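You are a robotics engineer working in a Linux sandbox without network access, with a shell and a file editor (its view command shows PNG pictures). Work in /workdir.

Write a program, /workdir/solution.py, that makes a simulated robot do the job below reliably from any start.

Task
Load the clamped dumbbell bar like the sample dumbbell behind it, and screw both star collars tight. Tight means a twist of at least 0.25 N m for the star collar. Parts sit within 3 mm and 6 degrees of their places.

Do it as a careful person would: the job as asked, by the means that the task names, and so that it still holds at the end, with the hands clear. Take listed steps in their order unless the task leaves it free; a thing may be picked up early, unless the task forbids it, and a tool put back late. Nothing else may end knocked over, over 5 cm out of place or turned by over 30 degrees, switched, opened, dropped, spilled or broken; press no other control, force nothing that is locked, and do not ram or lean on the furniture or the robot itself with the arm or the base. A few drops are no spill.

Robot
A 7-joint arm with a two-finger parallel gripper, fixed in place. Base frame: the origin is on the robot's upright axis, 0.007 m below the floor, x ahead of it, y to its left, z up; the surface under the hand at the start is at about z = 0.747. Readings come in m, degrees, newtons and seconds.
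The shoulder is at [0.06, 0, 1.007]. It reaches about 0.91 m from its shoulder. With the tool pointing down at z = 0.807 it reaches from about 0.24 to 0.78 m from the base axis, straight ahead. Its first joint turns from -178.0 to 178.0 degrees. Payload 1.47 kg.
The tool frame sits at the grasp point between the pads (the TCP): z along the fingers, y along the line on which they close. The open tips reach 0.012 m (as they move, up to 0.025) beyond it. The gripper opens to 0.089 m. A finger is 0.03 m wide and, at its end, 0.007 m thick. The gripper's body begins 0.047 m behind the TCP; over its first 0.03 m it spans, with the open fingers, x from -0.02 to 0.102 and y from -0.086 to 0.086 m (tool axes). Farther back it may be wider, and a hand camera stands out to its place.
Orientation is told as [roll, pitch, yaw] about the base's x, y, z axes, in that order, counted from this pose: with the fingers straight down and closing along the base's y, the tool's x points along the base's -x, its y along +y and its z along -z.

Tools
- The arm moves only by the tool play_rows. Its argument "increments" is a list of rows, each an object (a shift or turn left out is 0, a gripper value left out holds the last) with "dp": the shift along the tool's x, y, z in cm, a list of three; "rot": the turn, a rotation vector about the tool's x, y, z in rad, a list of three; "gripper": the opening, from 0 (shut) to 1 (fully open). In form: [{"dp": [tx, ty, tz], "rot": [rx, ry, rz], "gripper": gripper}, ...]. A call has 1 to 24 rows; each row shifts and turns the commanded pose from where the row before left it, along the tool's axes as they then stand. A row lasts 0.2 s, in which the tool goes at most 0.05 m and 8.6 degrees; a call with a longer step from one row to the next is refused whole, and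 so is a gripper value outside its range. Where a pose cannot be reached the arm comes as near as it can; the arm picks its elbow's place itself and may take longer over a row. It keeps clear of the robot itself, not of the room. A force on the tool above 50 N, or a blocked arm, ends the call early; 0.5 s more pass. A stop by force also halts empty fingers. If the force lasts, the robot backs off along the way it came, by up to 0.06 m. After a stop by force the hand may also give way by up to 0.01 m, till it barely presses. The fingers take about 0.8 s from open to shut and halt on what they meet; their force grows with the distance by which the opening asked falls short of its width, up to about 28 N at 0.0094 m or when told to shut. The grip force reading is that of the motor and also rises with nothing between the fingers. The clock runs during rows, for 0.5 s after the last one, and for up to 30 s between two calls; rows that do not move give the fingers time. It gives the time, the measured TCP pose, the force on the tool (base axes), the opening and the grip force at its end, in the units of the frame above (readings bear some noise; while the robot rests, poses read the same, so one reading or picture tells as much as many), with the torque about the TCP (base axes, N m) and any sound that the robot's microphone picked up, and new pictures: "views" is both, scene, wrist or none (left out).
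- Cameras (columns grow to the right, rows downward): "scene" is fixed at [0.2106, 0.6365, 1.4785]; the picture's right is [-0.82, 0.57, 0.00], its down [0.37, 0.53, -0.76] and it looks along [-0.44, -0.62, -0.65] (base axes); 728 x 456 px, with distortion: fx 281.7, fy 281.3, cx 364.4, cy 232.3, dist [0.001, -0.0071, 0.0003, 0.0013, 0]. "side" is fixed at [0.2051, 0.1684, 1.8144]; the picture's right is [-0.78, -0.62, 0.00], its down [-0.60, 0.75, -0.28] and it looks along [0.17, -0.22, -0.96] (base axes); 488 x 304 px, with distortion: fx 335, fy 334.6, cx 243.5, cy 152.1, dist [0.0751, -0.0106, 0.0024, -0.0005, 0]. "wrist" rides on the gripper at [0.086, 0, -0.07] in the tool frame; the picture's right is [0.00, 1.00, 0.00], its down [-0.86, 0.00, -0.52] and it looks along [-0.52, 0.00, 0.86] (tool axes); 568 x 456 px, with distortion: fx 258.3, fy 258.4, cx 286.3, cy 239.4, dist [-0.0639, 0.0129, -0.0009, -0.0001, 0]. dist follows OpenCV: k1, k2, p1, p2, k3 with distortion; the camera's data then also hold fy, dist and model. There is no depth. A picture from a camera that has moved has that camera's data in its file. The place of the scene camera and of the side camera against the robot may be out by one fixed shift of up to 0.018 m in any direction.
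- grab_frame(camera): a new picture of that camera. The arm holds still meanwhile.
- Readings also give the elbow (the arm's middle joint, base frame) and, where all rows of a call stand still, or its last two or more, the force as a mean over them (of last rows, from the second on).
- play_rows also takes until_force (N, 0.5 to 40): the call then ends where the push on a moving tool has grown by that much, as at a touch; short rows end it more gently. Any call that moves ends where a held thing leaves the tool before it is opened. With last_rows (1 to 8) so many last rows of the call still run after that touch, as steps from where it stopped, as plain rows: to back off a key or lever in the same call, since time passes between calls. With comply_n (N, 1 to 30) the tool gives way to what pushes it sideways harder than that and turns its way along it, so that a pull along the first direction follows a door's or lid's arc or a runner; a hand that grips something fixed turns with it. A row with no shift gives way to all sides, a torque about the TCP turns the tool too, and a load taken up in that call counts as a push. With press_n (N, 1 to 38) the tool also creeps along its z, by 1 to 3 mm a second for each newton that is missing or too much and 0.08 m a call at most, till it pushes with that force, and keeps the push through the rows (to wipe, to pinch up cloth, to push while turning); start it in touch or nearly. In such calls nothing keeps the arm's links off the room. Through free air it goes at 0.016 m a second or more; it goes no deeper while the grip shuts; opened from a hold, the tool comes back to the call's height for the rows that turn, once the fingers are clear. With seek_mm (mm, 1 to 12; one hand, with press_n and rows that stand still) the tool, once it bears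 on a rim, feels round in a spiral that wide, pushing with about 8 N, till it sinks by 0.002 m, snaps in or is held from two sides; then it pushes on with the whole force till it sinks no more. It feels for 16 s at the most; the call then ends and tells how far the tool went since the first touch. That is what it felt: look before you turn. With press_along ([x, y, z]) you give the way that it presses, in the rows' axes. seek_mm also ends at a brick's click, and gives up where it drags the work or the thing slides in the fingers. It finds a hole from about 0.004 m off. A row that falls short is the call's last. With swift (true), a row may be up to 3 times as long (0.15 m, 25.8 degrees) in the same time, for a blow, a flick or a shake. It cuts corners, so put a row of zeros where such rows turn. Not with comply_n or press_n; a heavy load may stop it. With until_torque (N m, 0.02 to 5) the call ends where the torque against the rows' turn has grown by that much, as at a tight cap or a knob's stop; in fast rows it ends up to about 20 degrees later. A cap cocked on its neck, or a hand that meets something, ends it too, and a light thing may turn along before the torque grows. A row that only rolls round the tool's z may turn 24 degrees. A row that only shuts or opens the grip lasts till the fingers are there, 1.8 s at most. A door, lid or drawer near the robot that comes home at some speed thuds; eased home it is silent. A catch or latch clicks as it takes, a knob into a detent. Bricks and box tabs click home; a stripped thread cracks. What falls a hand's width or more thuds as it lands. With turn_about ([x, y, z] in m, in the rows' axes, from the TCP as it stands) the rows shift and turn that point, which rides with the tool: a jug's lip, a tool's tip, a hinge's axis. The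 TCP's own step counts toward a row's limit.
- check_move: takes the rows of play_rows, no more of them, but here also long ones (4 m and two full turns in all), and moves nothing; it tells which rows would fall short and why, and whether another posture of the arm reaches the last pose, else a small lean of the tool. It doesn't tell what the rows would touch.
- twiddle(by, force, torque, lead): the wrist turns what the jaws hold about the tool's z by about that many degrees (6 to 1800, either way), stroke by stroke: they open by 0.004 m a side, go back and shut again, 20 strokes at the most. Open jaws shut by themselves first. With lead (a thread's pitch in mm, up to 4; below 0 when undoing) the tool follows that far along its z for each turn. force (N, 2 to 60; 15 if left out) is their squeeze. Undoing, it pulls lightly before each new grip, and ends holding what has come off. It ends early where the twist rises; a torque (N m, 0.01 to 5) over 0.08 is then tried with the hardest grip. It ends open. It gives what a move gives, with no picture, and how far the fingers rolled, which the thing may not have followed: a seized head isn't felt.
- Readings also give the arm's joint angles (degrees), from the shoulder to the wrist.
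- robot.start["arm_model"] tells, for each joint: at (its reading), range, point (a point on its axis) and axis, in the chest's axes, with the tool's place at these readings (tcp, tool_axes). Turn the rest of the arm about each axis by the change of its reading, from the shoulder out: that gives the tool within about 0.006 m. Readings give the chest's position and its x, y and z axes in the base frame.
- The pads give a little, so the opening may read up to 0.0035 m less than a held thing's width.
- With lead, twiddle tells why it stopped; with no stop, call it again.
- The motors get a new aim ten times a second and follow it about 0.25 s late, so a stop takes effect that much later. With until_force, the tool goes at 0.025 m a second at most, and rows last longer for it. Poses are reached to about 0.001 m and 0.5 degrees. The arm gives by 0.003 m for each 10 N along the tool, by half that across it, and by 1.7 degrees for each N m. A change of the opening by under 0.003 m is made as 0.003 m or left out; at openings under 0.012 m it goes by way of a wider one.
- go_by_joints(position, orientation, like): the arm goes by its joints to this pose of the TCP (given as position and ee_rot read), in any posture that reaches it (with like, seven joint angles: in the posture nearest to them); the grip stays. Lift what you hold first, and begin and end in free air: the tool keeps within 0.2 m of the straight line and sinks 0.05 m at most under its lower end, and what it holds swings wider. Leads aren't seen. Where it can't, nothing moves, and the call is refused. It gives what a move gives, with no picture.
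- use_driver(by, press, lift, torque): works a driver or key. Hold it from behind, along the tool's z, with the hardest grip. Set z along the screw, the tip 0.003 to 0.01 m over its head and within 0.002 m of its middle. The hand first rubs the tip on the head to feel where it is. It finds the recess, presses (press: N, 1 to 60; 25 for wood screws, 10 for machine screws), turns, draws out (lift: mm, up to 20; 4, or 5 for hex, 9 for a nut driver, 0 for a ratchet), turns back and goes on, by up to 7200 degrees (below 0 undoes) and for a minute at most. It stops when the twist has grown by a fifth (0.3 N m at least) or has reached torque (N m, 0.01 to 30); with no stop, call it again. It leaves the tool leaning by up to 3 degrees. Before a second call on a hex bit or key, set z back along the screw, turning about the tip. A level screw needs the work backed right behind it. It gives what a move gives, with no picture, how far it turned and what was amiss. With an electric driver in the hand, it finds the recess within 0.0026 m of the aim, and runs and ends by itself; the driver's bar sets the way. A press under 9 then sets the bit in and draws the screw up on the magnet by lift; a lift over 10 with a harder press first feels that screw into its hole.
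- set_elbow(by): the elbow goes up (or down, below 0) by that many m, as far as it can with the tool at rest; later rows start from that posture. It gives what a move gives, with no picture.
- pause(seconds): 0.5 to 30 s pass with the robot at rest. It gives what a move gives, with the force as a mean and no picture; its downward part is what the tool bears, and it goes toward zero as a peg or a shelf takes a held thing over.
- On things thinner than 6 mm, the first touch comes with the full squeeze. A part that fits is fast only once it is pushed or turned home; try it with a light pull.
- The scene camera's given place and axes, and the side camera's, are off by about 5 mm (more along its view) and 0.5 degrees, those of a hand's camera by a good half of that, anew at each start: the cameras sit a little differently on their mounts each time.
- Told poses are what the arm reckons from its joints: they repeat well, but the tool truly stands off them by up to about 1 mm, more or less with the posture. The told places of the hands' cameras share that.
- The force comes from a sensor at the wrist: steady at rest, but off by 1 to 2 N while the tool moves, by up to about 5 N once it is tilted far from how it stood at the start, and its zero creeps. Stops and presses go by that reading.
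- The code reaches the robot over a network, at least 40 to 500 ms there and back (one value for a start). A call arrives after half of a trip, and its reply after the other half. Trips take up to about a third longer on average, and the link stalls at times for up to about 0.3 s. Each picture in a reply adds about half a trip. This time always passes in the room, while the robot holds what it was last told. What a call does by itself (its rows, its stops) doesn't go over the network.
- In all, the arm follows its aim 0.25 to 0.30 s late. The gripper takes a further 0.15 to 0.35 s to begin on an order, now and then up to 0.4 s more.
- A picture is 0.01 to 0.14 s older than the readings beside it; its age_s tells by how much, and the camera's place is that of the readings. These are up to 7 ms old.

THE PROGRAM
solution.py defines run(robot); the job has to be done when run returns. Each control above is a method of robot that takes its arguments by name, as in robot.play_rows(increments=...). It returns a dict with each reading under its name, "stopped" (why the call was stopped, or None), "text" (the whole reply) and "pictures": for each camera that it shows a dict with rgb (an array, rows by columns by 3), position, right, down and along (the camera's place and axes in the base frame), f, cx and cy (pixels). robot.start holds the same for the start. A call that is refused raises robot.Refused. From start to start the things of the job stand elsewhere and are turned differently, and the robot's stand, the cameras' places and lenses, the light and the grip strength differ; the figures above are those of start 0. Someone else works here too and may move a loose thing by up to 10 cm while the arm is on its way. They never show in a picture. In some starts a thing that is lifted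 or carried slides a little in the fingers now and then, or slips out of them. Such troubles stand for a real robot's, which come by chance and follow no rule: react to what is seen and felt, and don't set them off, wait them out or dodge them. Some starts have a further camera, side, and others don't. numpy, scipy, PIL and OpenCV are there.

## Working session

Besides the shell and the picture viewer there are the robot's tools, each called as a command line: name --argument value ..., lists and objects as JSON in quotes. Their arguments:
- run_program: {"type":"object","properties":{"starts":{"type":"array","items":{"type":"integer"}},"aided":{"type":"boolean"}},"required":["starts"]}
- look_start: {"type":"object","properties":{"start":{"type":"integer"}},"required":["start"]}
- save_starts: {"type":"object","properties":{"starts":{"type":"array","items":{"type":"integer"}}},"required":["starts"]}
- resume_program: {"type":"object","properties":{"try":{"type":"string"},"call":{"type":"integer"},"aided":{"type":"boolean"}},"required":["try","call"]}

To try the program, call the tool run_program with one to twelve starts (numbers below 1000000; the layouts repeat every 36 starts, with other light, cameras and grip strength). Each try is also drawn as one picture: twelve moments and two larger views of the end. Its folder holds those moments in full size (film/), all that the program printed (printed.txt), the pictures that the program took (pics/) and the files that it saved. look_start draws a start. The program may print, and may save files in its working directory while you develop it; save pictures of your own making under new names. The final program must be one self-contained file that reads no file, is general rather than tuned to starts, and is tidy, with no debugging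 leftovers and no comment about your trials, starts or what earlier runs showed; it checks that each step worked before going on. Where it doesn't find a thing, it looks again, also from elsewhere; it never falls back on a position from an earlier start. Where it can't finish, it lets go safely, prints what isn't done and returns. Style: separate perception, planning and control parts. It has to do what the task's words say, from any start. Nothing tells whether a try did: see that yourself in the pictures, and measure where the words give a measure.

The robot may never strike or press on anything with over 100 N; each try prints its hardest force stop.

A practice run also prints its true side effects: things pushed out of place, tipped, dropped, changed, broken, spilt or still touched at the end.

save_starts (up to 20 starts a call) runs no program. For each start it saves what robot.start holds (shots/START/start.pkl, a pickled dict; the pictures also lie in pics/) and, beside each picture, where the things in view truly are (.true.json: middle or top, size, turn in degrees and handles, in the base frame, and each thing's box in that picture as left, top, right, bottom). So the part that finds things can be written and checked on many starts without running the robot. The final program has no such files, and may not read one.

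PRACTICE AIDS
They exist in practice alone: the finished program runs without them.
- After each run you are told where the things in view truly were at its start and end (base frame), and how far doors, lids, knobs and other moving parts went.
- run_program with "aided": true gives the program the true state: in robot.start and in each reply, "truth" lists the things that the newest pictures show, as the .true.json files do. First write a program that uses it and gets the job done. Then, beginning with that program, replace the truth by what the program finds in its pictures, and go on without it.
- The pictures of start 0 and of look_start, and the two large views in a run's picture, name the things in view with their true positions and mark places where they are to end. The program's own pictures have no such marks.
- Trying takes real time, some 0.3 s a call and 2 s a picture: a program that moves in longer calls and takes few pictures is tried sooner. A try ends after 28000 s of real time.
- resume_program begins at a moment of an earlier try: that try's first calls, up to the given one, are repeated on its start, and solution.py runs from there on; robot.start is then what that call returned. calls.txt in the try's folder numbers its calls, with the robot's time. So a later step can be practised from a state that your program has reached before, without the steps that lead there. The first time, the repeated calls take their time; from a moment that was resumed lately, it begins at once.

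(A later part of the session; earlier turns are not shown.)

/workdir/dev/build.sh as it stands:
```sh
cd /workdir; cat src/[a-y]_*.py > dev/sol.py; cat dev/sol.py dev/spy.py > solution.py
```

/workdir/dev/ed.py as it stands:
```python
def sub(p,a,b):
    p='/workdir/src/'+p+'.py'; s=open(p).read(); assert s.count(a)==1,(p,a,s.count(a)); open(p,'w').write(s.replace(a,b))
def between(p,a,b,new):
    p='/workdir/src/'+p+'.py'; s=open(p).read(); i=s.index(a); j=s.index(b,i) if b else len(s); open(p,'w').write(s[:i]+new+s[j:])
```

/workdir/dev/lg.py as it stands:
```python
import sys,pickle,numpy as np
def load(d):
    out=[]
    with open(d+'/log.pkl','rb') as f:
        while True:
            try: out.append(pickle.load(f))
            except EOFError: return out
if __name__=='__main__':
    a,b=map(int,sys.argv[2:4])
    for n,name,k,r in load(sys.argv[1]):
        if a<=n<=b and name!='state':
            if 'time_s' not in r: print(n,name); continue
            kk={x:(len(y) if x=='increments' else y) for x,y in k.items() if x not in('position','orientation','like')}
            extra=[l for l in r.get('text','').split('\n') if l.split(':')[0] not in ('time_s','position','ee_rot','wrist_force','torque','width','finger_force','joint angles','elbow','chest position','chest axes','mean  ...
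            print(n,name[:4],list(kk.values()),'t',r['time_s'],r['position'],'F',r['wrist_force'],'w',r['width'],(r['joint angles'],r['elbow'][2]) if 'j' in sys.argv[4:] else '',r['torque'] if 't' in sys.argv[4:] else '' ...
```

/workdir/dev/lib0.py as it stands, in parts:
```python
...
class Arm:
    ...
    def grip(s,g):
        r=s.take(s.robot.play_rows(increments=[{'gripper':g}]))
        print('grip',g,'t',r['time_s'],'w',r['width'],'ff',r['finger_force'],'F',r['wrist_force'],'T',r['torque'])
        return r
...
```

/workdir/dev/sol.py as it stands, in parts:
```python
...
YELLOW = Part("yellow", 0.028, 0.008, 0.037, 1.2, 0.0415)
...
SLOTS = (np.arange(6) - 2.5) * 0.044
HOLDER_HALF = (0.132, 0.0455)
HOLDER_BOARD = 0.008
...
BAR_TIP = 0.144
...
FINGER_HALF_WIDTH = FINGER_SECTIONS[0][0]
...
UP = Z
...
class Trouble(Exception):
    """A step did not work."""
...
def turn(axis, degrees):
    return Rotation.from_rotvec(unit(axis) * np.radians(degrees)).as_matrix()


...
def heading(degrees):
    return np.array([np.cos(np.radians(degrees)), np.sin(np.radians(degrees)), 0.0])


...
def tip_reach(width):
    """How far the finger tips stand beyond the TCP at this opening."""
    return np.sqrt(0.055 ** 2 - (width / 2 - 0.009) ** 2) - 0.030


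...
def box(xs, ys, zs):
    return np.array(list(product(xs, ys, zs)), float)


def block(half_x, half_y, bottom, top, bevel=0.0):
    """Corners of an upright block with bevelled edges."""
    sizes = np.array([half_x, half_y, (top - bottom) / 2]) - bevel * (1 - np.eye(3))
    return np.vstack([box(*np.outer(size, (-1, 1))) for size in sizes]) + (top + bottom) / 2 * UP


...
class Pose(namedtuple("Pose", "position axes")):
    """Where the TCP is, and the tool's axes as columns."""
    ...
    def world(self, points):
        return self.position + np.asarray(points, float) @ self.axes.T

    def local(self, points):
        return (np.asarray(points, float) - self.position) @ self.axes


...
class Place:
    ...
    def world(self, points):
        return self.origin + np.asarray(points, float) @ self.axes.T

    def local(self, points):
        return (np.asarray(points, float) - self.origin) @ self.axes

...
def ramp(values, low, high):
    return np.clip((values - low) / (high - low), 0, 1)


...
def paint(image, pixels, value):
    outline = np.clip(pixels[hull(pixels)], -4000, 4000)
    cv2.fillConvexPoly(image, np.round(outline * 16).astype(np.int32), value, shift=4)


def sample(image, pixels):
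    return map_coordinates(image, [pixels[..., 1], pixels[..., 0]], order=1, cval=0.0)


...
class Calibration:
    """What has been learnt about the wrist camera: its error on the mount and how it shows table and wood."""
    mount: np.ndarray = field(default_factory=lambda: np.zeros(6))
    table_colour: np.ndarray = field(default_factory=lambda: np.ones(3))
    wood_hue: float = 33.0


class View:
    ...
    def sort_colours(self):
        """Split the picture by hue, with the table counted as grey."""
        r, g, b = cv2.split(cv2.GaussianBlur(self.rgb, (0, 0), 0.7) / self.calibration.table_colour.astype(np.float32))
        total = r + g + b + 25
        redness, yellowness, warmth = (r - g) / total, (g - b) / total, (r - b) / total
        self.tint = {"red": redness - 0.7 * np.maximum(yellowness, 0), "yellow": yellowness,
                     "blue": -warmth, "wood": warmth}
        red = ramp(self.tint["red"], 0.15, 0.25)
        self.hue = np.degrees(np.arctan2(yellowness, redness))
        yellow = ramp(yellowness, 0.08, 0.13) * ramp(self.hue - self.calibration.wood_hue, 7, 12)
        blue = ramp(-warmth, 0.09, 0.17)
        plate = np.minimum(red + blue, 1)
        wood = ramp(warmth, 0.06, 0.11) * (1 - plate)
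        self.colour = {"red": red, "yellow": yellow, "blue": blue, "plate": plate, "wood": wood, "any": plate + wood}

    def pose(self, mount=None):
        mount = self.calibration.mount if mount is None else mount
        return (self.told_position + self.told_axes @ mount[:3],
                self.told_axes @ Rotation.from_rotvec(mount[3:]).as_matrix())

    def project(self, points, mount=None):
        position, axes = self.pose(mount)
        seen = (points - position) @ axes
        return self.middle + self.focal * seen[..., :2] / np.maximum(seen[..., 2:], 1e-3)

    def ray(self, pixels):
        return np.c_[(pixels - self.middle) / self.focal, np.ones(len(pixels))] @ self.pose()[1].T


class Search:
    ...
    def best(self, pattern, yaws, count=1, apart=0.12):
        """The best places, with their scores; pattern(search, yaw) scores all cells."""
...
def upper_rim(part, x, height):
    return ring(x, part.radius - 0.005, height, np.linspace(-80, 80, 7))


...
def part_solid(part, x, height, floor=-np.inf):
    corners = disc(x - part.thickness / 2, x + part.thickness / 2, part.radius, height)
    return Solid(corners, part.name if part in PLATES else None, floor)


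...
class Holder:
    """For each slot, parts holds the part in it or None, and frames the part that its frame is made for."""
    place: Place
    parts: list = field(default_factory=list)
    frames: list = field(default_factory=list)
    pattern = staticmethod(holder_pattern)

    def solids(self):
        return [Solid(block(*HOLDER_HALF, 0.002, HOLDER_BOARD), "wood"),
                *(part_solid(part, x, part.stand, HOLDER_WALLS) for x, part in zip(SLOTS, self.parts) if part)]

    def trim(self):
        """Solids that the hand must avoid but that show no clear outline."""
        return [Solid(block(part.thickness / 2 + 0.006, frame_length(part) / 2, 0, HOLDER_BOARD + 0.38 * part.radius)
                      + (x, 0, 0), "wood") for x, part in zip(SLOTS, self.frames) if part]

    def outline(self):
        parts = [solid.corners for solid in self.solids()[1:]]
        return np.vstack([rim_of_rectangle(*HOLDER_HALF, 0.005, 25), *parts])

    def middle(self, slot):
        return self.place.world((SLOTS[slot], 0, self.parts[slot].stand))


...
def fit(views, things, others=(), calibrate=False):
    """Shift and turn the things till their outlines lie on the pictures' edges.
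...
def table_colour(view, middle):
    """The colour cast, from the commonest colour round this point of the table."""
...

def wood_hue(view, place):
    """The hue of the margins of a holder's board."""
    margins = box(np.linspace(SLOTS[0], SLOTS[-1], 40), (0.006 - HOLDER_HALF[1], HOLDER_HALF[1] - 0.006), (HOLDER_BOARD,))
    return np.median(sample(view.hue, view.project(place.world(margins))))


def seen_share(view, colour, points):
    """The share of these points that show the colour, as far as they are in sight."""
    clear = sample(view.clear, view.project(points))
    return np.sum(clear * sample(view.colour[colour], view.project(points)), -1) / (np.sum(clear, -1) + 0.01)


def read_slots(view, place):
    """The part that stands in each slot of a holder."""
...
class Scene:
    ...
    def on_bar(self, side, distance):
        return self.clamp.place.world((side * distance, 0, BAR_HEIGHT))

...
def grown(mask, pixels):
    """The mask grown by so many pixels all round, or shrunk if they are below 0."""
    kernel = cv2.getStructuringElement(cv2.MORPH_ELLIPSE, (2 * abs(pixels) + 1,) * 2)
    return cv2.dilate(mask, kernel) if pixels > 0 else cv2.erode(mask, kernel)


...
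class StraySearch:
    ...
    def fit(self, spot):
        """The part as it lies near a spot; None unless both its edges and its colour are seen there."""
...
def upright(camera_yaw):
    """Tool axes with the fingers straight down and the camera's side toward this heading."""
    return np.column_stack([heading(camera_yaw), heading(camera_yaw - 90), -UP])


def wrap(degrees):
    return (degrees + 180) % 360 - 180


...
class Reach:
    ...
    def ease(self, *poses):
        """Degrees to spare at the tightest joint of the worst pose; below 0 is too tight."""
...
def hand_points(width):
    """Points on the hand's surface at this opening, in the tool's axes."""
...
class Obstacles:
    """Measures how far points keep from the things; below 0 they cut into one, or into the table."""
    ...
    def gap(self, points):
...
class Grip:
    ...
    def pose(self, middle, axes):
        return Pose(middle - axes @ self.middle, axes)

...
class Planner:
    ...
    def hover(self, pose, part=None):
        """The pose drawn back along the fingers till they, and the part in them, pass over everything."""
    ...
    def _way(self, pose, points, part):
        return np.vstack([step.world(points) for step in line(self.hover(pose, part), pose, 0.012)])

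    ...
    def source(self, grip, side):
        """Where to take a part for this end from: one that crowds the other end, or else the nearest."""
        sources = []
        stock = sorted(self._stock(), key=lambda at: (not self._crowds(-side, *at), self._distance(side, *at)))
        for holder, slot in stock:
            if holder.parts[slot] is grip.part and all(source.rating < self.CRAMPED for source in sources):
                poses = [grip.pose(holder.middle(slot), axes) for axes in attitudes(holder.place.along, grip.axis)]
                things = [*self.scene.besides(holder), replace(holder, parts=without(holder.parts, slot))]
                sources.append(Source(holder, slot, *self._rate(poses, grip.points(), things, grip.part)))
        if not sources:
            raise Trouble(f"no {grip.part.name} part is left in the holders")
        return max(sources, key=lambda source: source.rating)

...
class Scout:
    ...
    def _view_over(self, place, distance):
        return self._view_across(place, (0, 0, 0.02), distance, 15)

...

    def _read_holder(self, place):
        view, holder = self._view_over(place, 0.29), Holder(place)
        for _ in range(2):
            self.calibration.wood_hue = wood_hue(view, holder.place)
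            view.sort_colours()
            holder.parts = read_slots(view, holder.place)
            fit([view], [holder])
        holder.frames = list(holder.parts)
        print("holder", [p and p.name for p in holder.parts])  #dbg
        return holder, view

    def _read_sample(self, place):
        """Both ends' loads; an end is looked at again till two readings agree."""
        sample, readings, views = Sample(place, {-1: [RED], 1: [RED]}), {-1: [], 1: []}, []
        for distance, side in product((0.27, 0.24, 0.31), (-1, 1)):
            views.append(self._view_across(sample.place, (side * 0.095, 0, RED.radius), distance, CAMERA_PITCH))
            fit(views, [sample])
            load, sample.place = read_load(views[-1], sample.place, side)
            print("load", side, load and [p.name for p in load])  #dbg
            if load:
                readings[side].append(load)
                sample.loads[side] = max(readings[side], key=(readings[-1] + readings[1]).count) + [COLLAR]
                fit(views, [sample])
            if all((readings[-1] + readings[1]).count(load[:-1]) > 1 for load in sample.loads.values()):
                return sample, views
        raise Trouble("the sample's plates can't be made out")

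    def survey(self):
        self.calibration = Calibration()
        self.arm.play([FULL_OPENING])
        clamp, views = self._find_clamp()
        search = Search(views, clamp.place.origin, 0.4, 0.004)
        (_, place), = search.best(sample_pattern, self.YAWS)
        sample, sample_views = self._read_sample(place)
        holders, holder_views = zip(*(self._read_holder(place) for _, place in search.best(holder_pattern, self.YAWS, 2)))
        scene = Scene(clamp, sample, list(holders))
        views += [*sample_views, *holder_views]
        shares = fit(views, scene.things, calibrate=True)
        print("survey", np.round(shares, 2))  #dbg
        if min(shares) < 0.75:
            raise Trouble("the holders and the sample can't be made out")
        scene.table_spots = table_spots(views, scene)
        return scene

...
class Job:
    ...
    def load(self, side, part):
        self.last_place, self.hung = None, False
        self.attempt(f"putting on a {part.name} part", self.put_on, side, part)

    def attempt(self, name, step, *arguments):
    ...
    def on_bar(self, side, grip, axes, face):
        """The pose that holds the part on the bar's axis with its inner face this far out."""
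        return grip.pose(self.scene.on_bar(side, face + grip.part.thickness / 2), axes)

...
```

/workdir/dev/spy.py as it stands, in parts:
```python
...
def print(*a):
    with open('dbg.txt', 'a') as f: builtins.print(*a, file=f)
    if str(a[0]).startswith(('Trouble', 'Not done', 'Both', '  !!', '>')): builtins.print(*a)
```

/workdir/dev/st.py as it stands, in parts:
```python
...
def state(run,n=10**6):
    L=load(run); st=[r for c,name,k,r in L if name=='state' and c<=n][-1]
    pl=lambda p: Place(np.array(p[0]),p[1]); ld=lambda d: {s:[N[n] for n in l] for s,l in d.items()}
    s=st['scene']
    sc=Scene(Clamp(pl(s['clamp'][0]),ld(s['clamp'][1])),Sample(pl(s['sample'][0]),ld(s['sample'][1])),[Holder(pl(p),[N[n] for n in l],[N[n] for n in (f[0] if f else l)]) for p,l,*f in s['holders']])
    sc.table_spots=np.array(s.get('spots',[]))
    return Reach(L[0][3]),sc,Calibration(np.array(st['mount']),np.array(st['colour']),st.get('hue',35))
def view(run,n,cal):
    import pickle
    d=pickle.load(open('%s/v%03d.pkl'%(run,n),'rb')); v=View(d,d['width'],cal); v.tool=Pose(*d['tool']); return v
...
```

```bash
cd /workdir && cat > tmp/a.py <<'E'
from st import *
R='runs/032_start162'
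reach,sc,cal=state(R,31)
ims=[]
for n,h in zip((27,31),sc.holders):
    v=view(R,n,cal); w=wood_hue(v,h.place); cal.wood_hue=w; v.sort_colours()
    print(n,w,[p and p.name for p in read_slots(v,h.place)])
    for x in SLOTS[:2]:
        px=v.project(h.place.world(upper_rim(YELLOW,x,YELLOW.stand)))
        print(sample(v.hue,px),sample(v.tint['yellow'],px),sample(v.colour['yellow'],px))
    ims.append(np.hstack([v.rgb,np.dstack([255*v.colour['yellow']]*3)]))
cv2.imwrite('tmp/a.png',np.vstack(ims)[...,::-1])
E
dev/py tmp/a.py
```

```text
27 50.195248 ['blue', None, 'red', 'collar', 'blue', 'red']
[-104.138 -112.116 -111.144 -111.017 -110.224 -106.036 -105.45 ] [-0.095 -0.163 -0.16  -0.162 -0.159 -0.147 -0.125] [0. 0. 0. 0. 0. 0. 0.]
[59.95  61.208 53.929 57.499 56.349 58.595 53.801] [0.238 0.235 0.142 0.186 0.173 0.211 0.197] [0.551 0.802 0.    0.077 0.    0.28  0.   ]
31 49.939068 ['yellow', 'red', 'blue', 'collar', 'red', 'blue']
[53.678 59.458 59.48  62.034 62.009 58.493 47.356] [0.22  0.24  0.195 0.226 0.241 0.237 0.197] [0.    0.504 0.508 0.97  0.926 0.338 0.   ]
[-5.528 -6.45  -7.752 -8.793 -8.528 -7.163 -6.467] [-0.027 -0.033 -0.043 -0.049 -0.045 -0.035 -0.029] [0. 0. 0. 0. 0. 0. 0.][ WARN:0@0.284] global loadsave.cpp:1063 imwrite_ Unsupported depth image for selected encoder is fallbacked to CV_8U.
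```

View /workdir/tmp/a.png

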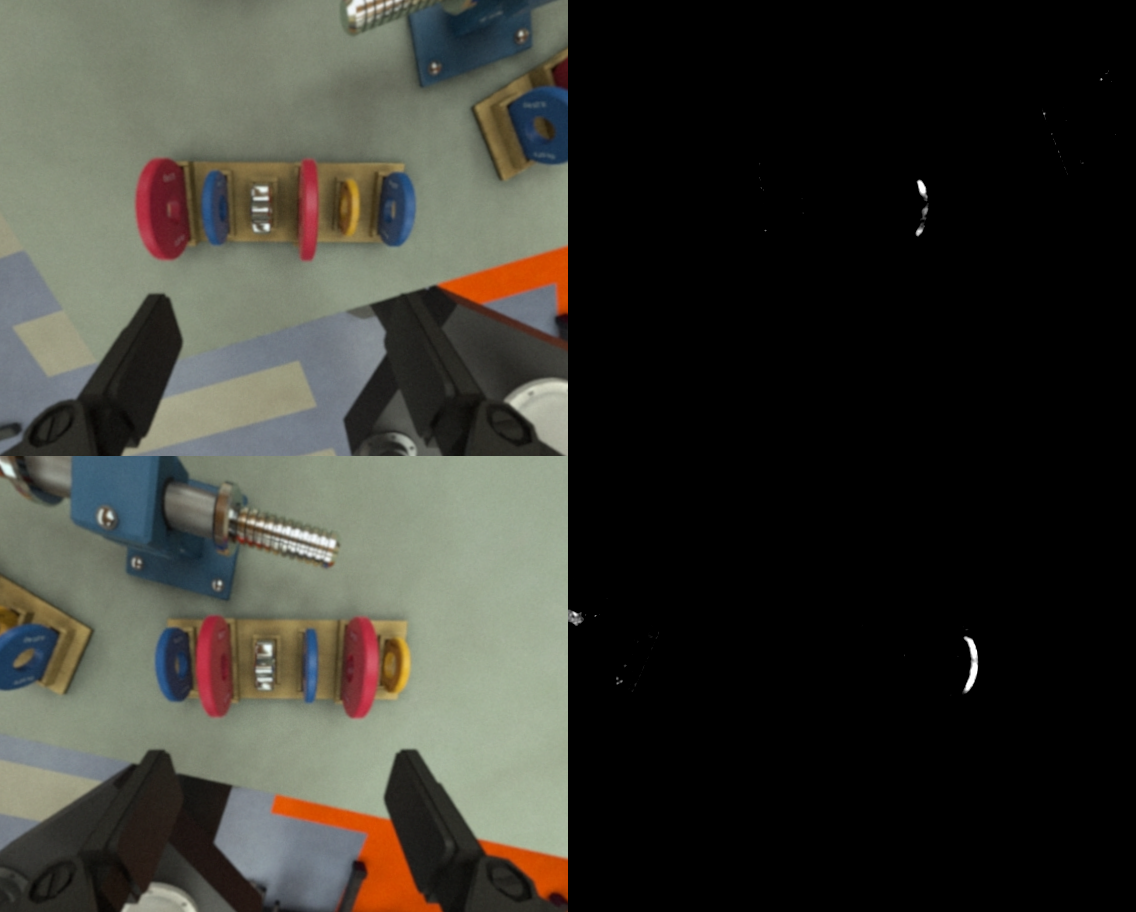

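```bash
cd /workdir && cat src/d_stray.py; cat > dev/t24.py <<'E'
# collects (run, holder view number, holder) for all surveyed runs
from st import *
import glob,pickle
out=[]; seen=set()
for R in sorted(glob.glob('runs/02[0-9]_start*')+glob.glob('runs/03*_start*'))[::-1]:
    s=R.split('start')[1]
    if s in seen: continue
    try:
        c0=[c for c,name,k,r in load(R) if name=='state' and r['scene']][0]
        if c0<10 or c0>60: continue
        reach,sc,cal=state(R,c0)
    except Exception as e: continue
    seen.add(s)
    vs=[int(f[-7:-4]) for f in sorted(glob.glob(R+'/v*.pkl')) if int(f[-7:-4])<=c0]
    out.append((R,c0,vs))
pickle.dump(out,open('dev/surveys.pkl','wb')); print(len(out))
for R,c0,vs in out:
    reach,sc,cal=state(R,c0); row=[]
    for n,h in zip(vs[-2:],sc.holders):
        v=view(R,n,cal)
        r, g, b = cv2.split(cv2.GaussianBlur(v.rgb, (0, 0), 0.7) / cal.table_colour.astype(np.float32)); t=r+g+b+25
        m = box(np.linspace(SLOTS[0], SLOTS[-1], 40), (0.006 - HOLDER_HALF[1], HOLDER_HALF[1] - 0.006), (HOLDER_BOARD,))
        i=[p in (YELLOW,None) for p in h.parts].index(True)
        f=lambda pts:[np.median(sample(a,v.project(h.place.world(pts)))) for a in (v.hue,(r-b)/t,t/3)]
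        row.append(f(m)+f(upper_rim(YELLOW,SLOTS[i],YELLOW.stand)))
    a=np.mean(row,0); print(R[5:],'wood %.0f %.2f %.0f  yellow %.0f %.2f %.0f   dh %.0f ratio %.2f'%(*a,a[3]-a[0],a[4]/a[1]))
E
dev/py dev/t24.py | sort -k11 -n | awk 'NR<26 || NR%6==0'
```

```text
Stray = namedtuple("Stray", "part middle axis")


def grown(mask, pixels):
    """The mask grown by so many pixels all round, or shrunk if they are below 0."""
    kernel = cv2.getStructuringElement(cv2.MORPH_ELLIPSE, (2 * abs(pixels) + 1,) * 2)
    return cv2.dilate(mask, kernel) if pixels > 0 else cv2.erode(mask, kernel)


def roughness(view):
    logs = np.log(cv2.GaussianBlur(view.rgb, (0, 0), 1.0) + 10)
    return np.hypot(*np.gradient(logs, axis=(0, 1))).max(2)


def table_top(view, scene):
    """A map of the table: all that the picture's largest even patch and the ground under the things enclose."""
    _, labels = cv2.connectedComponents(grown(np.uint8(view.clear * (roughness(view) < 0.03)), -2))
    even = np.argwhere(labels == np.bincount(labels[labels > 0], minlength=1).argmax())[:, ::-1]
    ground = [view.project(thing.place.world(thing.outline() * (1, 1, 0))) for thing in scene.things]
    top = np.zeros_like(view.clear)
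    paint(top, np.vstack([even, *ground]), 1)
    return top


def table_spots(views, scene):
    """Points beside the clamp and on the side away from the sample that are seen to lie well within the table."""
    place = scene.clamp.place
    behind = np.sign(place.local(scene.sample.place.origin)[1])
    spots = box(np.linspace(-0.33, 0.33, 23), behind * np.linspace(-0.3, 0.075, 16), (0,))
    around = place.world(spots + rim_of_rectangle(0.06, 0.06, 0)[:, None])
    votes = sum(sample(view.clear * (table_top(view, scene) - 0.55), view.project(around)) for view in views)
    return place.world(spots[votes.min(0) > 0.5])


def bare_metal(view, known, wood):
    """A 0..1 map of metal: on the table it is what glitters, and where wood should be it is what has no colour."""
    glitter = ramp(roughness(view), 0.03, 0.06) * (1 - grown(np.maximum(known, view.colour["plate"]), 4))
    return np.maximum(glitter, grown(grown(wood * (1 - view.colour["any"]), -3), 3))


def colour_evidence(view, scene, part):
    """Maps of where the part's colour shows on the table but on no known thing, and of where nothing can hide it."""
    pieces = [(solid, view.project(thing.place.world(solid.corners)))
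              for thing in scene.things for solid in thing.solids() + thing.trim()]

    def mask(wanted):
        image = np.zeros_like(view.clear)
        for solid, pixels in pieces:
            if wanted(solid):
                paint(image, pixels, 1)
        return image

    if part is COLLAR:
        colour = bare_metal(view, mask(lambda solid: True), mask(lambda solid: solid.colour == "wood"))
    else:
        colour = view.colour[part.name]
    alike = grown(mask(lambda solid: solid.colour in (part.name, None)), 3)
    tall = grown(mask(lambda solid: np.ptp(solid.corners[:, 2]) > 0.012), 3)
    colour = colour * view.clear * table_top(view, scene) * (1 - alike)
    return grown(grown(colour, 14), -14), view.clear * (1 - tall)


def edge_directions(view):
    """The cosine and sine of twice the direction of the edge at each pixel; near 0 where there is no edge."""
    down, right = np.gradient(np.log(cv2.GaussianBlur(view.rgb, (0, 0), 0.8) + 20), axis=(0, 1))
    doubled = np.sum((down - 1j * right) ** 2, axis=2)
    doubled *= view.clear / (np.abs(doubled) + 0.1 ** 2)
    return cv2.GaussianBlur(np.dstack([doubled.real, doubled.imag]), (0, 0), 0.8)


@lru_cache(maxsize=None)
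def face_outlines(part):
    """The rim and the hole of a part that lies along x."""
    angles = np.arange(0, 360, 3)
    spokes, lobes = ring(0, 1, 0, angles), np.abs(np.cos(np.radians(angles * 180 / LOBE_ANGLE))) ** 2.6
    radii = part.radius - BEVEL / 2 - (part is COLLAR) * LOBE_HEIGHT * (1 - lobes)
    return radii[:, None] * spokes, HOLE_RADIUS * spokes


class StraySearch:
    """Finds how a fallen part lies, by matching its edges and its colour in several pictures at once."""
    HALF, PLAY = 62, 40

    def __init__(self, views, scene, part):
        self.views, self.part, self.table_z = views, part, scene.clamp.place.origin[2]
        self.colours, bares = zip(*(colour_evidence(view, scene, part) for view in views))
        self.maps = [np.dstack([edge_directions(view), colour - (1 - colour) * (0.2 * view.clear + 0.8 * bare)])
                     for view, colour, bare in zip(views, self.colours, bares)]

    def spots(self, near, half, count):
        """The points round a place at which the pictures show a patch of the part's colour and size."""
        steps = np.arange(-half, half, 0.004)
        points = box(near[0] + steps, near[1] + steps, self.table_z + np.arange(0.01, 0.07, 0.01))
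        votes = 0
        for view, colour in zip(self.views, self.colours):
            size = view.focal[0] * self.part.radius / np.linalg.norm(near - view.pose()[0])
            patches = cv2.GaussianBlur(colour, (0, 0), 0.6 * size) - cv2.GaussianBlur(colour, (0, 0), 1.5 * size)
            votes += np.sqrt(sample(patches, view.project(points)).clip(0)) / len(self.views)
        spots = []
        while len(spots) < count and votes.max() > 0.2:
            print("  spot %.2f" % votes.max(), np.round(1000 * points[votes.argmax()]))  #dbg
            spots.append(points[votes.argmax()])
            votes[np.hypot(*(points - spots[-1]).T[:2]) < 0.05] = 0
        return spots

    def _template(self, view, middle, axes):
        """How the maps would look round the part's middle."""
        back = unit(view.pose()[0] - middle) @ axes
        rim, hole = face_outlines(self.part)
        lift = np.sign(back[0]) * (self.part.thickness - BEVEL) / 2 * X
        outlines = np.array([rim + lift, hole + lift, rim - lift])
        pixels = view.project(middle + outlines @ axes.T) - view.project(middle) + self.HALF
        strides = (np.roll(pixels, 1, 1) - np.roll(pixels, -1, 1)) @ (0.5, 0.5j)
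        size = view.focal[0] * self.part.radius / np.linalg.norm(middle - view.pose()[0])
        weights = strides ** 2 / (np.abs(strides) + 1e-9) / (10 * size)
        weights[:2] *= min(0.3 + 2 * abs(back[0]), 1)
        weights[2] *= np.cross(np.roll(rim, 1, 0) - np.roll(rim, -1, 0), X) @ back > 0
        template = np.zeros((2 * self.HALF + 1, 2 * self.HALF + 1, 3), np.float32)
        paint(template, np.vstack(pixels), (0, 0, (0.1 if self.part is COLLAR else 0.3) / size ** 2))
        columns, rows = np.round(pixels).clip(0, 2 * self.HALF).astype(int).T
        np.add.at(template[..., :2], (rows, columns), np.dstack([weights.real.T, weights.imag.T]))
        return template

    def _windows(self, middle, half):
        """Each view, with the square of its maps round a point."""
        return [(view, cv2.warpAffine(maps, np.c_[np.eye(2), half - view.project(middle)], (2 * half + 1,) * 2))
                for view, maps in zip(self.views, self.maps)]

    def _match(self, middle, reach, attitudes):
        """For each attitude, the best score and middle within reach of this middle, and its axes; the best first."""
        steps = np.linspace(-reach, reach, 31)
        points = middle + box(steps, steps, steps).reshape(31, -1, 3)
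        windows = [(view, window, np.float32(view.project(points) - view.project(middle) + self.PLAY))
                   for view, window in self._windows(middle, self.HALF + self.PLAY)]
        matches = []
        for axes in attitudes:
            scores = sum(cv2.remap(cv2.matchTemplate(window, self._template(view, middle, axes), cv2.TM_CCORR),
                                   pixels, None, cv2.INTER_LINEAR) for view, window, pixels in windows)
            depth = self.part.radius * np.hypot(*axes[:2, 0]) + self.part.thickness / 2 * abs(axes[2, 0])
            scores[points[..., 2] < self.table_z + depth - 0.005] = -np.inf
            matches.append((scores.max(), points.reshape(-1, 3)[scores.argmax()], axes))
        return sorted(matches, key=lambda match: -match[0])

    def fit(self, spot):
        """The part as it lies near a spot; None unless both its edges and its colour are seen there."""
        ranks = np.arange(150)
        rolls = range(0, LOBE_ANGLE, 15) if self.part is COLLAR else [0]
        attitudes = [turn(Z, 137.5 * rank) @ turn(Y, np.degrees(np.arcsin(rank / ranks[-1]))) @ turn(X, roll)
                     for rank in ranks for roll in rolls]
        matches = []
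        for score, middle, axes in self._match(spot, 0.024, attitudes)[:3]:
            for step in (8, 5, 3, 1.5):
                nudges = Rotation.from_rotvec(box(*[(0, -step, step)] * 3), degrees=True).as_matrix()
                score, middle, axes = self._match(middle, 0.001 * step, axes @ nudges)[0]
            matches.append((score, middle, axes))
        _, middle, axes = max(matches, key=lambda match: match[0])
        *edges, colour = np.mean([np.sum(window * self._template(view, middle, axes), axis=(0, 1))
                                  for view, window in self._windows(middle, self.HALF)], axis=0)
        print("  stray", self.part.name, "%.2f %.2f" % (sum(edges), colour), np.round(1000 * middle, 1), np.round(axes[:, 0], 2))  #dbg
        on_table = middle[2] < self.table_z + self.part.radius + 0.002
        if colour < 0.01 or sum(edges) + 0.4 * on_table * colour < 0.16:
            return None
        return self._settled(middle, axes[:, 0]) if on_table else Stray(self.part, middle, axes[:, 0])

    def _settled(self, middle, axis):
        """On the bare table a part either lies flat or stands upright."""
        height = middle[2] - self.table_z
        if abs(axis[2]) > 0.98 and height < self.part.thickness / 2 + 0.003:
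            return Stray(self.part, middle + (self.part.thickness / 2 - height) * UP, UP)
        if abs(axis[2]) < 0.15:
            return Stray(self.part, middle, unit(axis * (1, 1, 0)))
        return Stray(self.part, middle, axis)
61
032_start162 wood 50 0.16 108  yellow 58 0.36 123   dh 8 ratio 2.18
022_start92 wood 46 0.22 112  yellow 58 0.32 152   dh 12 ratio 1.46
023_start100 wood 44 0.18 133  yellow 63 0.39 147   dh 19 ratio 2.20
030_start138 wood 40 0.17 105  yellow 59 0.36 126   dh 20 ratio 2.09
030_start134 wood 37 0.16 108  yellow 59 0.40 123   dh 22 ratio 2.54
029_start108 wood 39 0.17 84  yellow 62 0.34 93   dh 23 ratio 1.98
030_start140 wood 41 0.15 128  yellow 64 0.40 156   dh 23 ratio 2.56
031_start154 wood 36 0.23 115  yellow 59 0.49 124   dh 23 ratio 2.12
032_start186 wood 45 0.21 113  yellow 68 0.35 143   dh 23 ratio 1.66
023_start103 wood 42 0.21 118  yellow 66 0.44 126   dh 25 ratio 2.16
030_start141 wood 38 0.21 131  yellow 63 0.49 125   dh 25 ratio 2.31
022_start83 wood 32 0.18 94  yellow 58 0.42 122   dh 26 ratio 2.28
022_start91 wood 36 0.15 156  yellow 62 0.33 180   dh 26 ratio 2.14
023_start99 wood 40 0.21 118  yellow 66 0.47 113   dh 26 ratio 2.25
031_start148 wood 33 0.15 130  yellow 59 0.41 150   dh 26 ratio 2.75
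032_start184 wood 43 0.21 119  yellow 69 0.39 138   dh 26 ratio 1.86
032_start159 wood 33 0.13 130  yellow 60 0.39 142   dh 27 ratio 2.93
022_start88 wood 43 0.17 125  yellow 72 0.43 159   dh 29 ratio 2.51
031_start145 wood 34 0.18 108  yellow 63 0.48 114   dh 29 ratio 2.64
031_start146 wood 37 0.19 132  yellow 66 0.42 152   dh 29 ratio 2.25
032_start157 wood 42 0.15 151  yellow 71 0.31 164   dh 29 ratio 1.99
022_start93 wood 37 0.14 118  yellow 66 0.43 137   dh 30 ratio 3.10
023_start97 wood 39 0.18 132  yellow 69 0.43 130   dh 30 ratio 2.38
031_start150 wood 28 0.14 112  yellow 59 0.38 135   dh 30 ratio 2.71
030_start137 wood 42 0.16 126  yellow 73 0.38 119   dh 32 ratio 2.36
023_start96 wood 30 0.15 140  yellow 65 0.33 167   dh 35 ratio 2.18
030_start143 wood 38 0.18 119  yellow 75 0.44 130   dh 36 ratio 2.51
031_start144 wood 32 0.19 116  yellow 71 0.36 145   dh 39 ratio 1.92
030_start136 wood 19 0.16 119  yellow 60 0.42 136   dh 42 ratio 2.62
029_start106 wood 25 0.15 126  yellow 71 0.41 126   dh 46 ratio 2.75
```

```bash
cd /workdir && cat > dev/t25.py <<'E'
from st import *
import pickle
res={}
for R,c0,vs in pickle.load(open('dev/surveys.pkl','rb')):
    reach,sc,cal=state(R,c0)
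    for n,h in zip(vs[-2:],sc.holders):
        v=view(R,n,cal)
        r, g, b = cv2.split(cv2.GaussianBlur(v.rgb, (0, 0), 0.7) / cal.table_colour.astype(np.float32)); t=r+g+b+25
        hue=np.degrees(np.arctan2(g-b,r-g)); warm=(r-b)/t; yel=(g-b)/t
        m = v.project(h.place.world(box(np.linspace(SLOTS[0], SLOTS[-1], 40), (0.006 - HOLDER_HALF[1], HOLDER_HALF[1] - 0.006), (HOLDER_BOARD,))))
        i=[p in (YELLOW,None) for p in h.parts].index(True)
        rim=v.project(h.place.world(upper_rim(YELLOW,SLOTS[i],YELLOW.stand)))
        area=np.zeros_like(v.clear); paint(area,v.project(h.place.world(block(*HOLDER_HALF,0,0.03))),1)
        y=np.zeros_like(v.clear); paint(y,v.project(h.place.world(part_solid(YELLOW,SLOTS[i],YELLOW.stand).corners)),1)
        area*=1-grown(y,4)
        for k,lo,hi in ((0,7,12),(30,7,12),(30,9,14),(45,9,14),(60,9,14),(60,11,16),(90,13,19),(120,15,22)):
            G=hue+k*warm; w=np.median(sample(G,m)); Ym=ramp(yel,0.08,0.13)*ramp(G-w,lo,hi)
            res.setdefault((k,lo,hi),[]).append((sample(Ym,rim).mean(),(Ym*y).sum()/y.sum(),(Ym*area).sum()/y.sum()))
for k,a in res.items():
    a=np.array(a); print(k,'rim',np.sort(a[:,0])[:5],'body',np.sort(a[:,1])[[0,1,2,3,10,60]],'false',np.sort(a[:,2])[[-1,-2,-3,-10,-60]])
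E
dev/py dev/t25.py
```

```text
(0, 7, 12) rim [0.244 0.411 0.464 0.766 0.913] body [0.144 0.223 0.237 0.392 0.695 0.934] false [0.077 0.017 0.015 0.005 0.   ]
(30, 7, 12) rim [0.703 0.707 0.812 0.857 0.977] body [0.326 0.366 0.389 0.498 0.843 0.954] false [0.12  0.049 0.039 0.021 0.   ]
(30, 9, 14) rim [0.418 0.538 0.751 0.83  0.977] body [0.222 0.248 0.323 0.441 0.789 0.942] false [0.062 0.017 0.015 0.004 0.   ]
(45, 9, 14) rim [0.604 0.717 0.845 0.857 0.977] body [0.281 0.364 0.407 0.5   0.846 0.95 ] false [0.084 0.031 0.028 0.011 0.   ]
(60, 9, 14) rim [0.77  0.814 0.89  0.909 0.977] body [0.336 0.47  0.488 0.556 0.868 0.956] false [0.095 0.074 0.067 0.021 0.   ]
(60, 11, 16) rim [0.456 0.724 0.863 0.864 0.977] body [0.226 0.361 0.424 0.5   0.847 0.949] false [0.053 0.025 0.02  0.006 0.   ]
(90, 13, 19) rim [0.423 0.791 0.901 0.953 0.977] body [0.201 0.439 0.506 0.544 0.86  0.952] false [0.24  0.186 0.126 0.013 0.   ]
(120, 15, 22) rim [0.446 0.829 0.94  0.977 0.987] body [0.202 0.504 0.578 0.592 0.872 0.955] false [1.406 0.849 0.625 0.032 0.   ]
```

```bash
cd /workdir && cat > tmp/e.py <<'E'
from ed import *
sub('b_percept','wood_hue: float = 33.0','wood_tone: float = 43.0')
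sub('b_percept','''        self.hue = np.degrees(np.arctan2(yellowness, redness))
        yellow = ramp(yellowness, 0.08, 0.13) * ramp(self.hue - self.calibration.wood_hue, 7, 12)
''','''        self.tone = np.degrees(np.arctan2(yellowness, redness)) + 60 * warmth
        yellow = ramp(yellowness, 0.08, 0.13) * ramp(self.tone - self.calibration.wood_tone, 9, 14)
''')
sub('b_percept','"""Split the picture by hue, with the table counted as grey."""','"""Split the picture by colour, with the table counted as grey; yellow is less red than wood, and richer."""')
sub('b_percept','''
    def ray(self, pixels):
        return np.c_[(pixels - self.middle) / self.focal, np.ones(len(pixels))] @ self.pose()[1].T
''','')
between('c_fit','def wood_hue','def seen_share','''def wood_tone(view, place):
    """The tone of the margins of a holder's board."""
    aside = HOLDER_HALF[1] - 0.006
    margins = box(np.linspace(SLOTS[0], SLOTS[-1], 40), (-aside, aside), (HOLDER_BOARD,))
    return np.median(sample(view.tone, view.project(place.world(margins))))


''')
between('q_scout','    def _read_holder','    def _read_sample','''    def _read_holder(self, place):
        """A holder and its parts; it is looked at again while a slot seems empty."""
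        holder, views = Holder(place), []
        for distance in (0.29, 0.24, 0.33):
            views.append(self._view_over(holder.place, distance))
            for _ in range(2):
                self.calibration.wood_tone = wood_tone(views[-1], holder.place)
                views[-1].sort_colours()
                holder.parts = [new or old for new, old in zip(read_slots(views[-1], holder.place), holder.frames)]
                fit(views, [holder])
            holder.frames = list(holder.parts)
            print("holder", [p and p.name for p in holder.parts])  #dbg
            if all(holder.parts):
                break
        return holder, views

''')
between('q_scout','        holders, holder_views = zip','        shares = fit','''        scene = Scene(clamp, sample, [])
        views = views + sample_views
        for _, place in search.best(holder_pattern, self.YAWS, 2):
            holder, holder_views = self._read_holder(place)
            scene.holders.append(holder)
            views += holder_views
''')
sub('c_fit','''    parts: list = field(default_factory=list)
    frames: list = field(default_factory=list)
''','''    parts: list = field(default_factory=lambda: [None] * len(SLOTS))
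    frames: list = field(default_factory=lambda: [None] * len(SLOTS))
''')
sub('n_plan','''        if not sources:
            raise Trouble(f"no {grip.part.name} part is left in the holders")
''','')
sub('r_job','''        self.last_place, self.hung = None, False
        self.attempt(f"putting''','''        """A part that no holder has is searched for like a fallen one."""
        in_stock = any(part in holder.parts for holder in self.scene.holders)
        self.last_place, self.hung = None if in_stock else self.scene.on_bar(side, BAR_TIP), False
        self.attempt(f"putting''')
E
dev/py tmp/e.py; grep -n "hue" dev/*.py src/*.py | grep -v "t2[45]\|sol.py"; cat dev/t22.py dev/t23.py; cat dev/spy.py dev/drop.py
```

```text
dev/resume.py:17:    job.scout.calibration.mount=np.array(st['mount']); job.scout.calibration.table_colour=np.array(st['colour']); job.scout.calibration.wood_hue=st.get('hue',35)
dev/spy.py:9:    return dict(aim=(job.arm.aim.position.tolist(), job.arm.aim.axes.tolist()), mount=job.scout.calibration.mount.tolist(), colour=job.scout.calibration.table_colour.tolist(), hue=float(job.scout.calibration.wood_hue),
dev/st.py:11:    return Reach(L[0][3]),sc,Calibration(np.array(st['mount']),np.array(st['colour']),st.get('hue',35))
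dev/t13.py:22:            cal.wood_hue=wood_hue(v,hh.place); v.sort_colours(); hh.parts=read_slots(v,hh.place); fit([v],[hh])
dev/t13.py:26:        o.append(''.join(q.name[0] if q else '-' for q in hh.parts)+' e%s w%.2f %.2f %.2f'%(e(p,H),cal.wood_hue,*np.min(sh,0)))
dev/t16.py:21:    reach,sc,cal=state('runs/019_start80',47) if R==A else state(R,ns[0]); cal.wood_hue={'80':24,'92':46,'95':39}.get(R[-2:],30)
dev/t17.py:5:    reach,sc,cal=state('runs/019_start80',47) if R==A else state(R,ns[0]); cal.wood_hue={'80':24,'92':46,'95':39}.get(R[-2:],30)
dev/t9.py:10:    reach,sc,cal=state('runs/019_start80',47) if R==A else state(R,ns[0]); cal.wood_hue={'80':24,'92':46,'95':39}.get(R[-2:],30)
import sys; A=sys.argv[1]; sys.argv[1]='[]'
from t7 import *
tot=bad=0; K=[]
for i in eval(A):
    sc,P=layout(i); rng=np.random.default_rng(i); o=[]
    for side in P.sides():
        for part in FULL:
            g=P.stroke(side).grip if part is COLLAR else square_grips(part)[0]
            for k in range(4):
                src=P.source(g,side); r=P.hindrance(g,side,src)
                if not r: break
                r[0].place=Place(r[0].place.origin+r[1],r[0].place.yaw)
            src.holder.parts[src.slot]=None
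            if rng.random()<0.4:
                q=(side*(0.155+rng.choice([-1,1])*(part.radius+rng.uniform(0.004,0.02))),rng.normal(0,0.015),part.thickness/2); m=sc.clamp.place.world(q)
                if Obstacles(sc.things).gap(m+np.array([heading(a)*part.radius for a in range(0,360,10)]))>0:
                    tot+=1
                    try: gg,p=P.rescue(Stray(part,m,UP),g,[])
                    except Trouble: bad+=1; import copy; K.append((i,copy.deepcopy(sc),Stray(part,m,UP))); o.append(part.name[0]+str(np.round(1000*np.array(q[:2]))))
            sc.clamp.loads[side].append(part)
    if o: print(i,*o,flush=True)
print(bad,tot)
pickle.dump(K,open('tmp/under%d.pkl'%eval(A)[0],'wb'))
import sys; sys.argv=['','[]']
from t7 import *
K=pickle.load(open('tmp/under0.pkl','rb'))+pickle.load(open('tmp/under18.pkl','rb'))
def fix(sc):
    for t in (sc.clamp,sc.sample): t.loads={s:[N[p.name] for p in l] for s,l in t.loads.items()}
    for h in sc.holders: h.parts=[p and N[p.name] for p in h.parts]; h.frames=[p and N[p.name] for p in h.frames]
    return sc
K=[(i,Planner(layout(i)[1].reach,fix(sc)),Stray(N[st.part.name],*st[1:])) for i,sc,st in K]
if __name__=='__main__':
  for i,P,st in K:
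    O=Obstacles(P.scene.things); best=[]
    for g in makeshift_grips(st.part)[10:]:
        for ax in attitudes(st.axis,g.axis,ALL_LEANS):
            if ax[2,2]>-0.45: continue
            p=g.pose(st.middle,ax); gap=O.gap(p.world(hand_points(g.opening)))
            if gap>-0.003: best.append((round(1000*gap),round(P.reach.ease(p)),round(1000*O.gap(P._way(p,hand_points(g.opening),g.part))),round(np.degrees(np.arccos(-ax[2,2]))),round(wrap(yaw_of(-ax[:,2])-yaw_of(st.middle-P.scene.clamp.place.origin)))))
    print(i,st.part.name,len(best),sorted([b for b in best if b[1]>=0])[::-1][:3])


import pickle
np.set_printoptions(suppress=True, linewidth=200, precision=4)
def state_of(job):
    sc = job.scene
    nm = lambda ps: [p and p.name for p in ps]
    pl = lambda t: (t.place.origin.tolist(), float(t.place.yaw))
    return dict(aim=(job.arm.aim.position.tolist(), job.arm.aim.axes.tolist()), mount=job.scout.calibration.mount.tolist(), colour=job.scout.calibration.table_colour.tolist(), hue=float(job.scout.calibration.wood_hue),
                scene=sc and dict(spots=sc.table_spots.tolist(), clamp=(pl(sc.clamp), {s: nm(l) for s, l in sc.clamp.loads.items()}), sample=(pl(sc.sample), {s: nm(l) for s, l in sc.sample.loads.items()}),
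                                  holders=[(pl(h), nm(h.parts), nm(h.frames)) for h in sc.holders]))
class Spy:
    def __init__(s, robot):
        s.robot, s.start, s.Refused, s.calls, s.last, s.truth = robot, robot.start, robot.Refused, 0, robot.start, {}
        s.log = open('log.pkl', 'wb'); s.put('start', {}, robot.start)
    def put(s, name, k, r):
        pickle.dump((s.calls, name, k, {a: b for a, b in r.items() if a != 'pictures'}), s.log); s.log.flush()
    def checkpoint(s, job):
        s.put('state', {}, state_of(job))
    def __getattr__(s, name):
        def call(**k):
            s.calls += 1
            r = getattr(s.robot, name)(**k); s.put(name, k, r)
            if name == 'grab_frame':
                d = dict(r['pictures'][k['camera']]); d['width'] = s.last['width']
                d['tool'] = (np.array(s.last['position']), Rotation.from_euler('xyz', s.last['ee_rot'], degrees=True).as_matrix() @ TOOL_AT_ZERO)
                pickle.dump(d, open('v%03d.pkl' % s.calls, 'wb'))
            else:
                s.last = r
                if r['stopped'] and not ('until_force' in k or 'until_torque' in k) or 'left' in str(r['stopped']) or any('sound' in x or 'heard' in x for x in r):
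                    print('  !! call', s.calls, 't', r['time_s'], r['stopped'], {x: r[x] for x in r if 'sound' in x or 'heard' in x})
            return r
        return call
import builtins
def print(*a):
    with open('dbg.txt', 'a') as f: builtins.print(*a, file=f)
    if str(a[0]).startswith(('Trouble', 'Not done', 'Both', '  !!', '>')): builtins.print(*a)

def run(robot):
    robot=Spy(robot); job=Job(robot); job.TRIES=3
    rng=np.random.default_rng(int(abs(sum(robot.start['position']))*1e4))
    plan={'at':None}
    play=Arm.play
    def faulty(self,steps,**k):
        if self.holding and plan['at'] is not None:
            if plan['at']<len(steps) or job.arm.aim.position[2]<plan['top']-0.05:
                n=min(plan['at'],len(steps)) if job.arm.aim.position[2]>=plan['top']-0.05 else 0; plan['at']=None
                play(self,steps[:n]+[self.width+0.008]+steps[n:n+2]+[None,None])
                print('> dropped at',np.round(1000*job.scene.clamp.place.local(self.pose.position)),'call',robot.calls)
                raise Trouble('test drop')
            plan['at']-=len(steps)
        r=play(self,steps,**k)
        if self.holding: plan['top']=max(plan.get('top',0),self.aim.position[2])
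        return r
    Arm.play=faulty
    try:
        job.scene=job.attempt("finding the things",job.scout.survey); job.planner=Planner(job.reach,job.scene)
        a,b=job.planner.sides()
        for side,part in ORDER(a,b,rng):
            plan.update(at=int(rng.integers(3,12) if rng.random()<0.5 else rng.integers(12,40)),top=0)
            try: job.attempt(part.name,job.put_on,side,part); print('> done',part.name)
            except Trouble: print('> FAILED',part.name); job.last_place,job.grip,job.hung=None,None,False
    except Trouble as t: print('Not done',t)
```

```bash
cd /workdir && sed -i "s/calibration.wood_hue=st.get('hue',35)/calibration.wood_tone=st.get('tone',st.get('hue',35)+10)/" dev/resume.py && sed -i "s/hue=float(job.scout.calibration.wood_hue)/tone=float(job.scout.calibration.wood_tone)/" dev/spy.py && sed -i "s/st.get('hue',35))/st.get('tone',st.get('hue',35)+10))/" dev/st.py && sh dev/build.sh && cat > dev/t26.py <<'E'
from t23 import *
H=hand_points(0.0)
for i,P,st in K:
    O=Obstacles(P.scene.things); part=st.part; o=[]
    for name,rad,h in (('hole',0,0.4*part.thickness),('face',part.radius-0.009,part.thickness),('rim',part.radius+0.004,0.003)):
        ok=[]
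        for yaw in range(0,360,15):
            best=-1
            for slant,sg in product((15,30,45,55,63),(1,-1)):
                ax=turn(heading(yaw+90),slant)@upright(yaw+(0 if sg>0 else 180))
                c=st.middle+rad*heading(yaw)+(h-part.thickness/2)*UP
                p=Pose(c-ax@(-np.sign(ax[2,0])*FINGER_HALF_WIDTH,0,tip_reach(0)),ax)
                if O.gap(p.world(H))<0.001 or P.reach.ease(p,P.hover(p))<0: continue
                best=max(best,O.gap(P._way(p,H,None)))
            if best>0.001:
                rim=st.middle+np.array([heading(a)*part.radius for a in range(0,360,10)])
                d=[O.gap(rim+(-1 if name=='rim' else 1)*k*0.01*heading(yaw))>0 for k in range(1,9)]+[False]
                ok.append((round(wrap(yaw-P.scene.clamp.place.yaw)),d.index(False)))
        o.append(f'{name} {len(ok)} {sorted(ok,key=lambda e:-e[1])[:2]}')
    print(i,part.name,np.round(1000*P.scene.clamp.place.local(st.middle)[:2]),len(P.scene.clamp.loads[-1]),len(P.scene.clamp.loads[1]),*o,flush=True)
E
dev/py dev/t26.py
```

```text
0 red [104.  -8.] 0 1 hole 0 [] face 6 [(-19, 8), (-4, 8)] rim 7 [(-49, 0), (-34, 0)]
0 blue [-101.   -3.] 2 6 hole 0 [] face 4 [(146, 8), (161, 8)] rim 6 [(131, 1), (146, 1)]
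3 yellow [109.   8.] 6 4 hole 0 [] face 0 [] rim 0 []
4 blue [109.  -9.] 0 3 hole 0 [] face 3 [(23, 8), (38, 8)] rim 2 [(53, 2), (23, 1)]
5 blue [107.  -9.] 6 2 hole 0 [] face 2 [(11, 8), (26, 8)] rim 2 [(11, 1), (26, 1)]
7 blue [-101.    1.] 3 0 hole 0 [] face 4 [(140, 8), (155, 8)] rim 4 [(140, 1), (155, 1)]
8 blue [-109.    3.] 3 6 hole 0 [] face 0 [] rim 1 [(151, 2)]
9 blue [-104.   -8.] 2 6 hole 0 [] face 2 [(157, 8), (172, 8)] rim 3 [(157, 1), (172, 1)]
12 blue [101.  -0.] 0 2 hole 0 [] face 0 [] rim 0 []
15 blue [106.  -8.] 0 2 hole 0 [] face 4 [(-6, 8), (9, 8)] rim 4 [(-6, 1), (9, 1)]
16 collar [110. -21.] 0 5 hole 0 [] face 0 [] rim 2 [(26, 8), (41, 8)]
20 red [-102.    5.] 0 0 hole 0 [] face 1 [(108, 1)] rim 3 [(108, 0), (123, 0)]
21 blue [ 99. -12.] 0 3 hole 0 [] face 3 [(20, 8), (35, 8)] rim 3 [(35, 1), (50, 1)]
22 blue [109.  -5.] 6 3 hole 0 [] face 0 [] rim 0 []
24 red [215.  -3.] 0 0 hole 5 [(-179, 8), (46, 1)] face 2 [(106, 1), (121, 1)] rim 0 []
24 yellow [111.  14.] 0 4 hole 0 [] face 0 [] rim 1 [(16, 2)]
25 blue [103.  -2.] 0 3 hole 1 [(44, 8)] face 3 [(29, 8), (44, 8)] rim 3 [(59, 2), (29, 1)]
31 yellow [-107.   -9.] 4 0 hole 0 [] face 3 [(163, 8), (178, 8)] rim 4 [(148, 2), (163, 2)]
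31 red [104.  -9.] 6 0 hole 0 [] face 2 [(43, 4), (58, 3)] rim 4 [(13, 0), (43, 0)]
35 red [-104.  -21.] 1 0 hole 0 [] face 6 [(-140, 8), (-125, 8)] rim 5 [(-140, 0), (160, 0)]
35 blue [112. -11.] 6 3 hole 0 [] face 2 [(25, 7), (40, 5)] rim 1 [(10, 2)]
```

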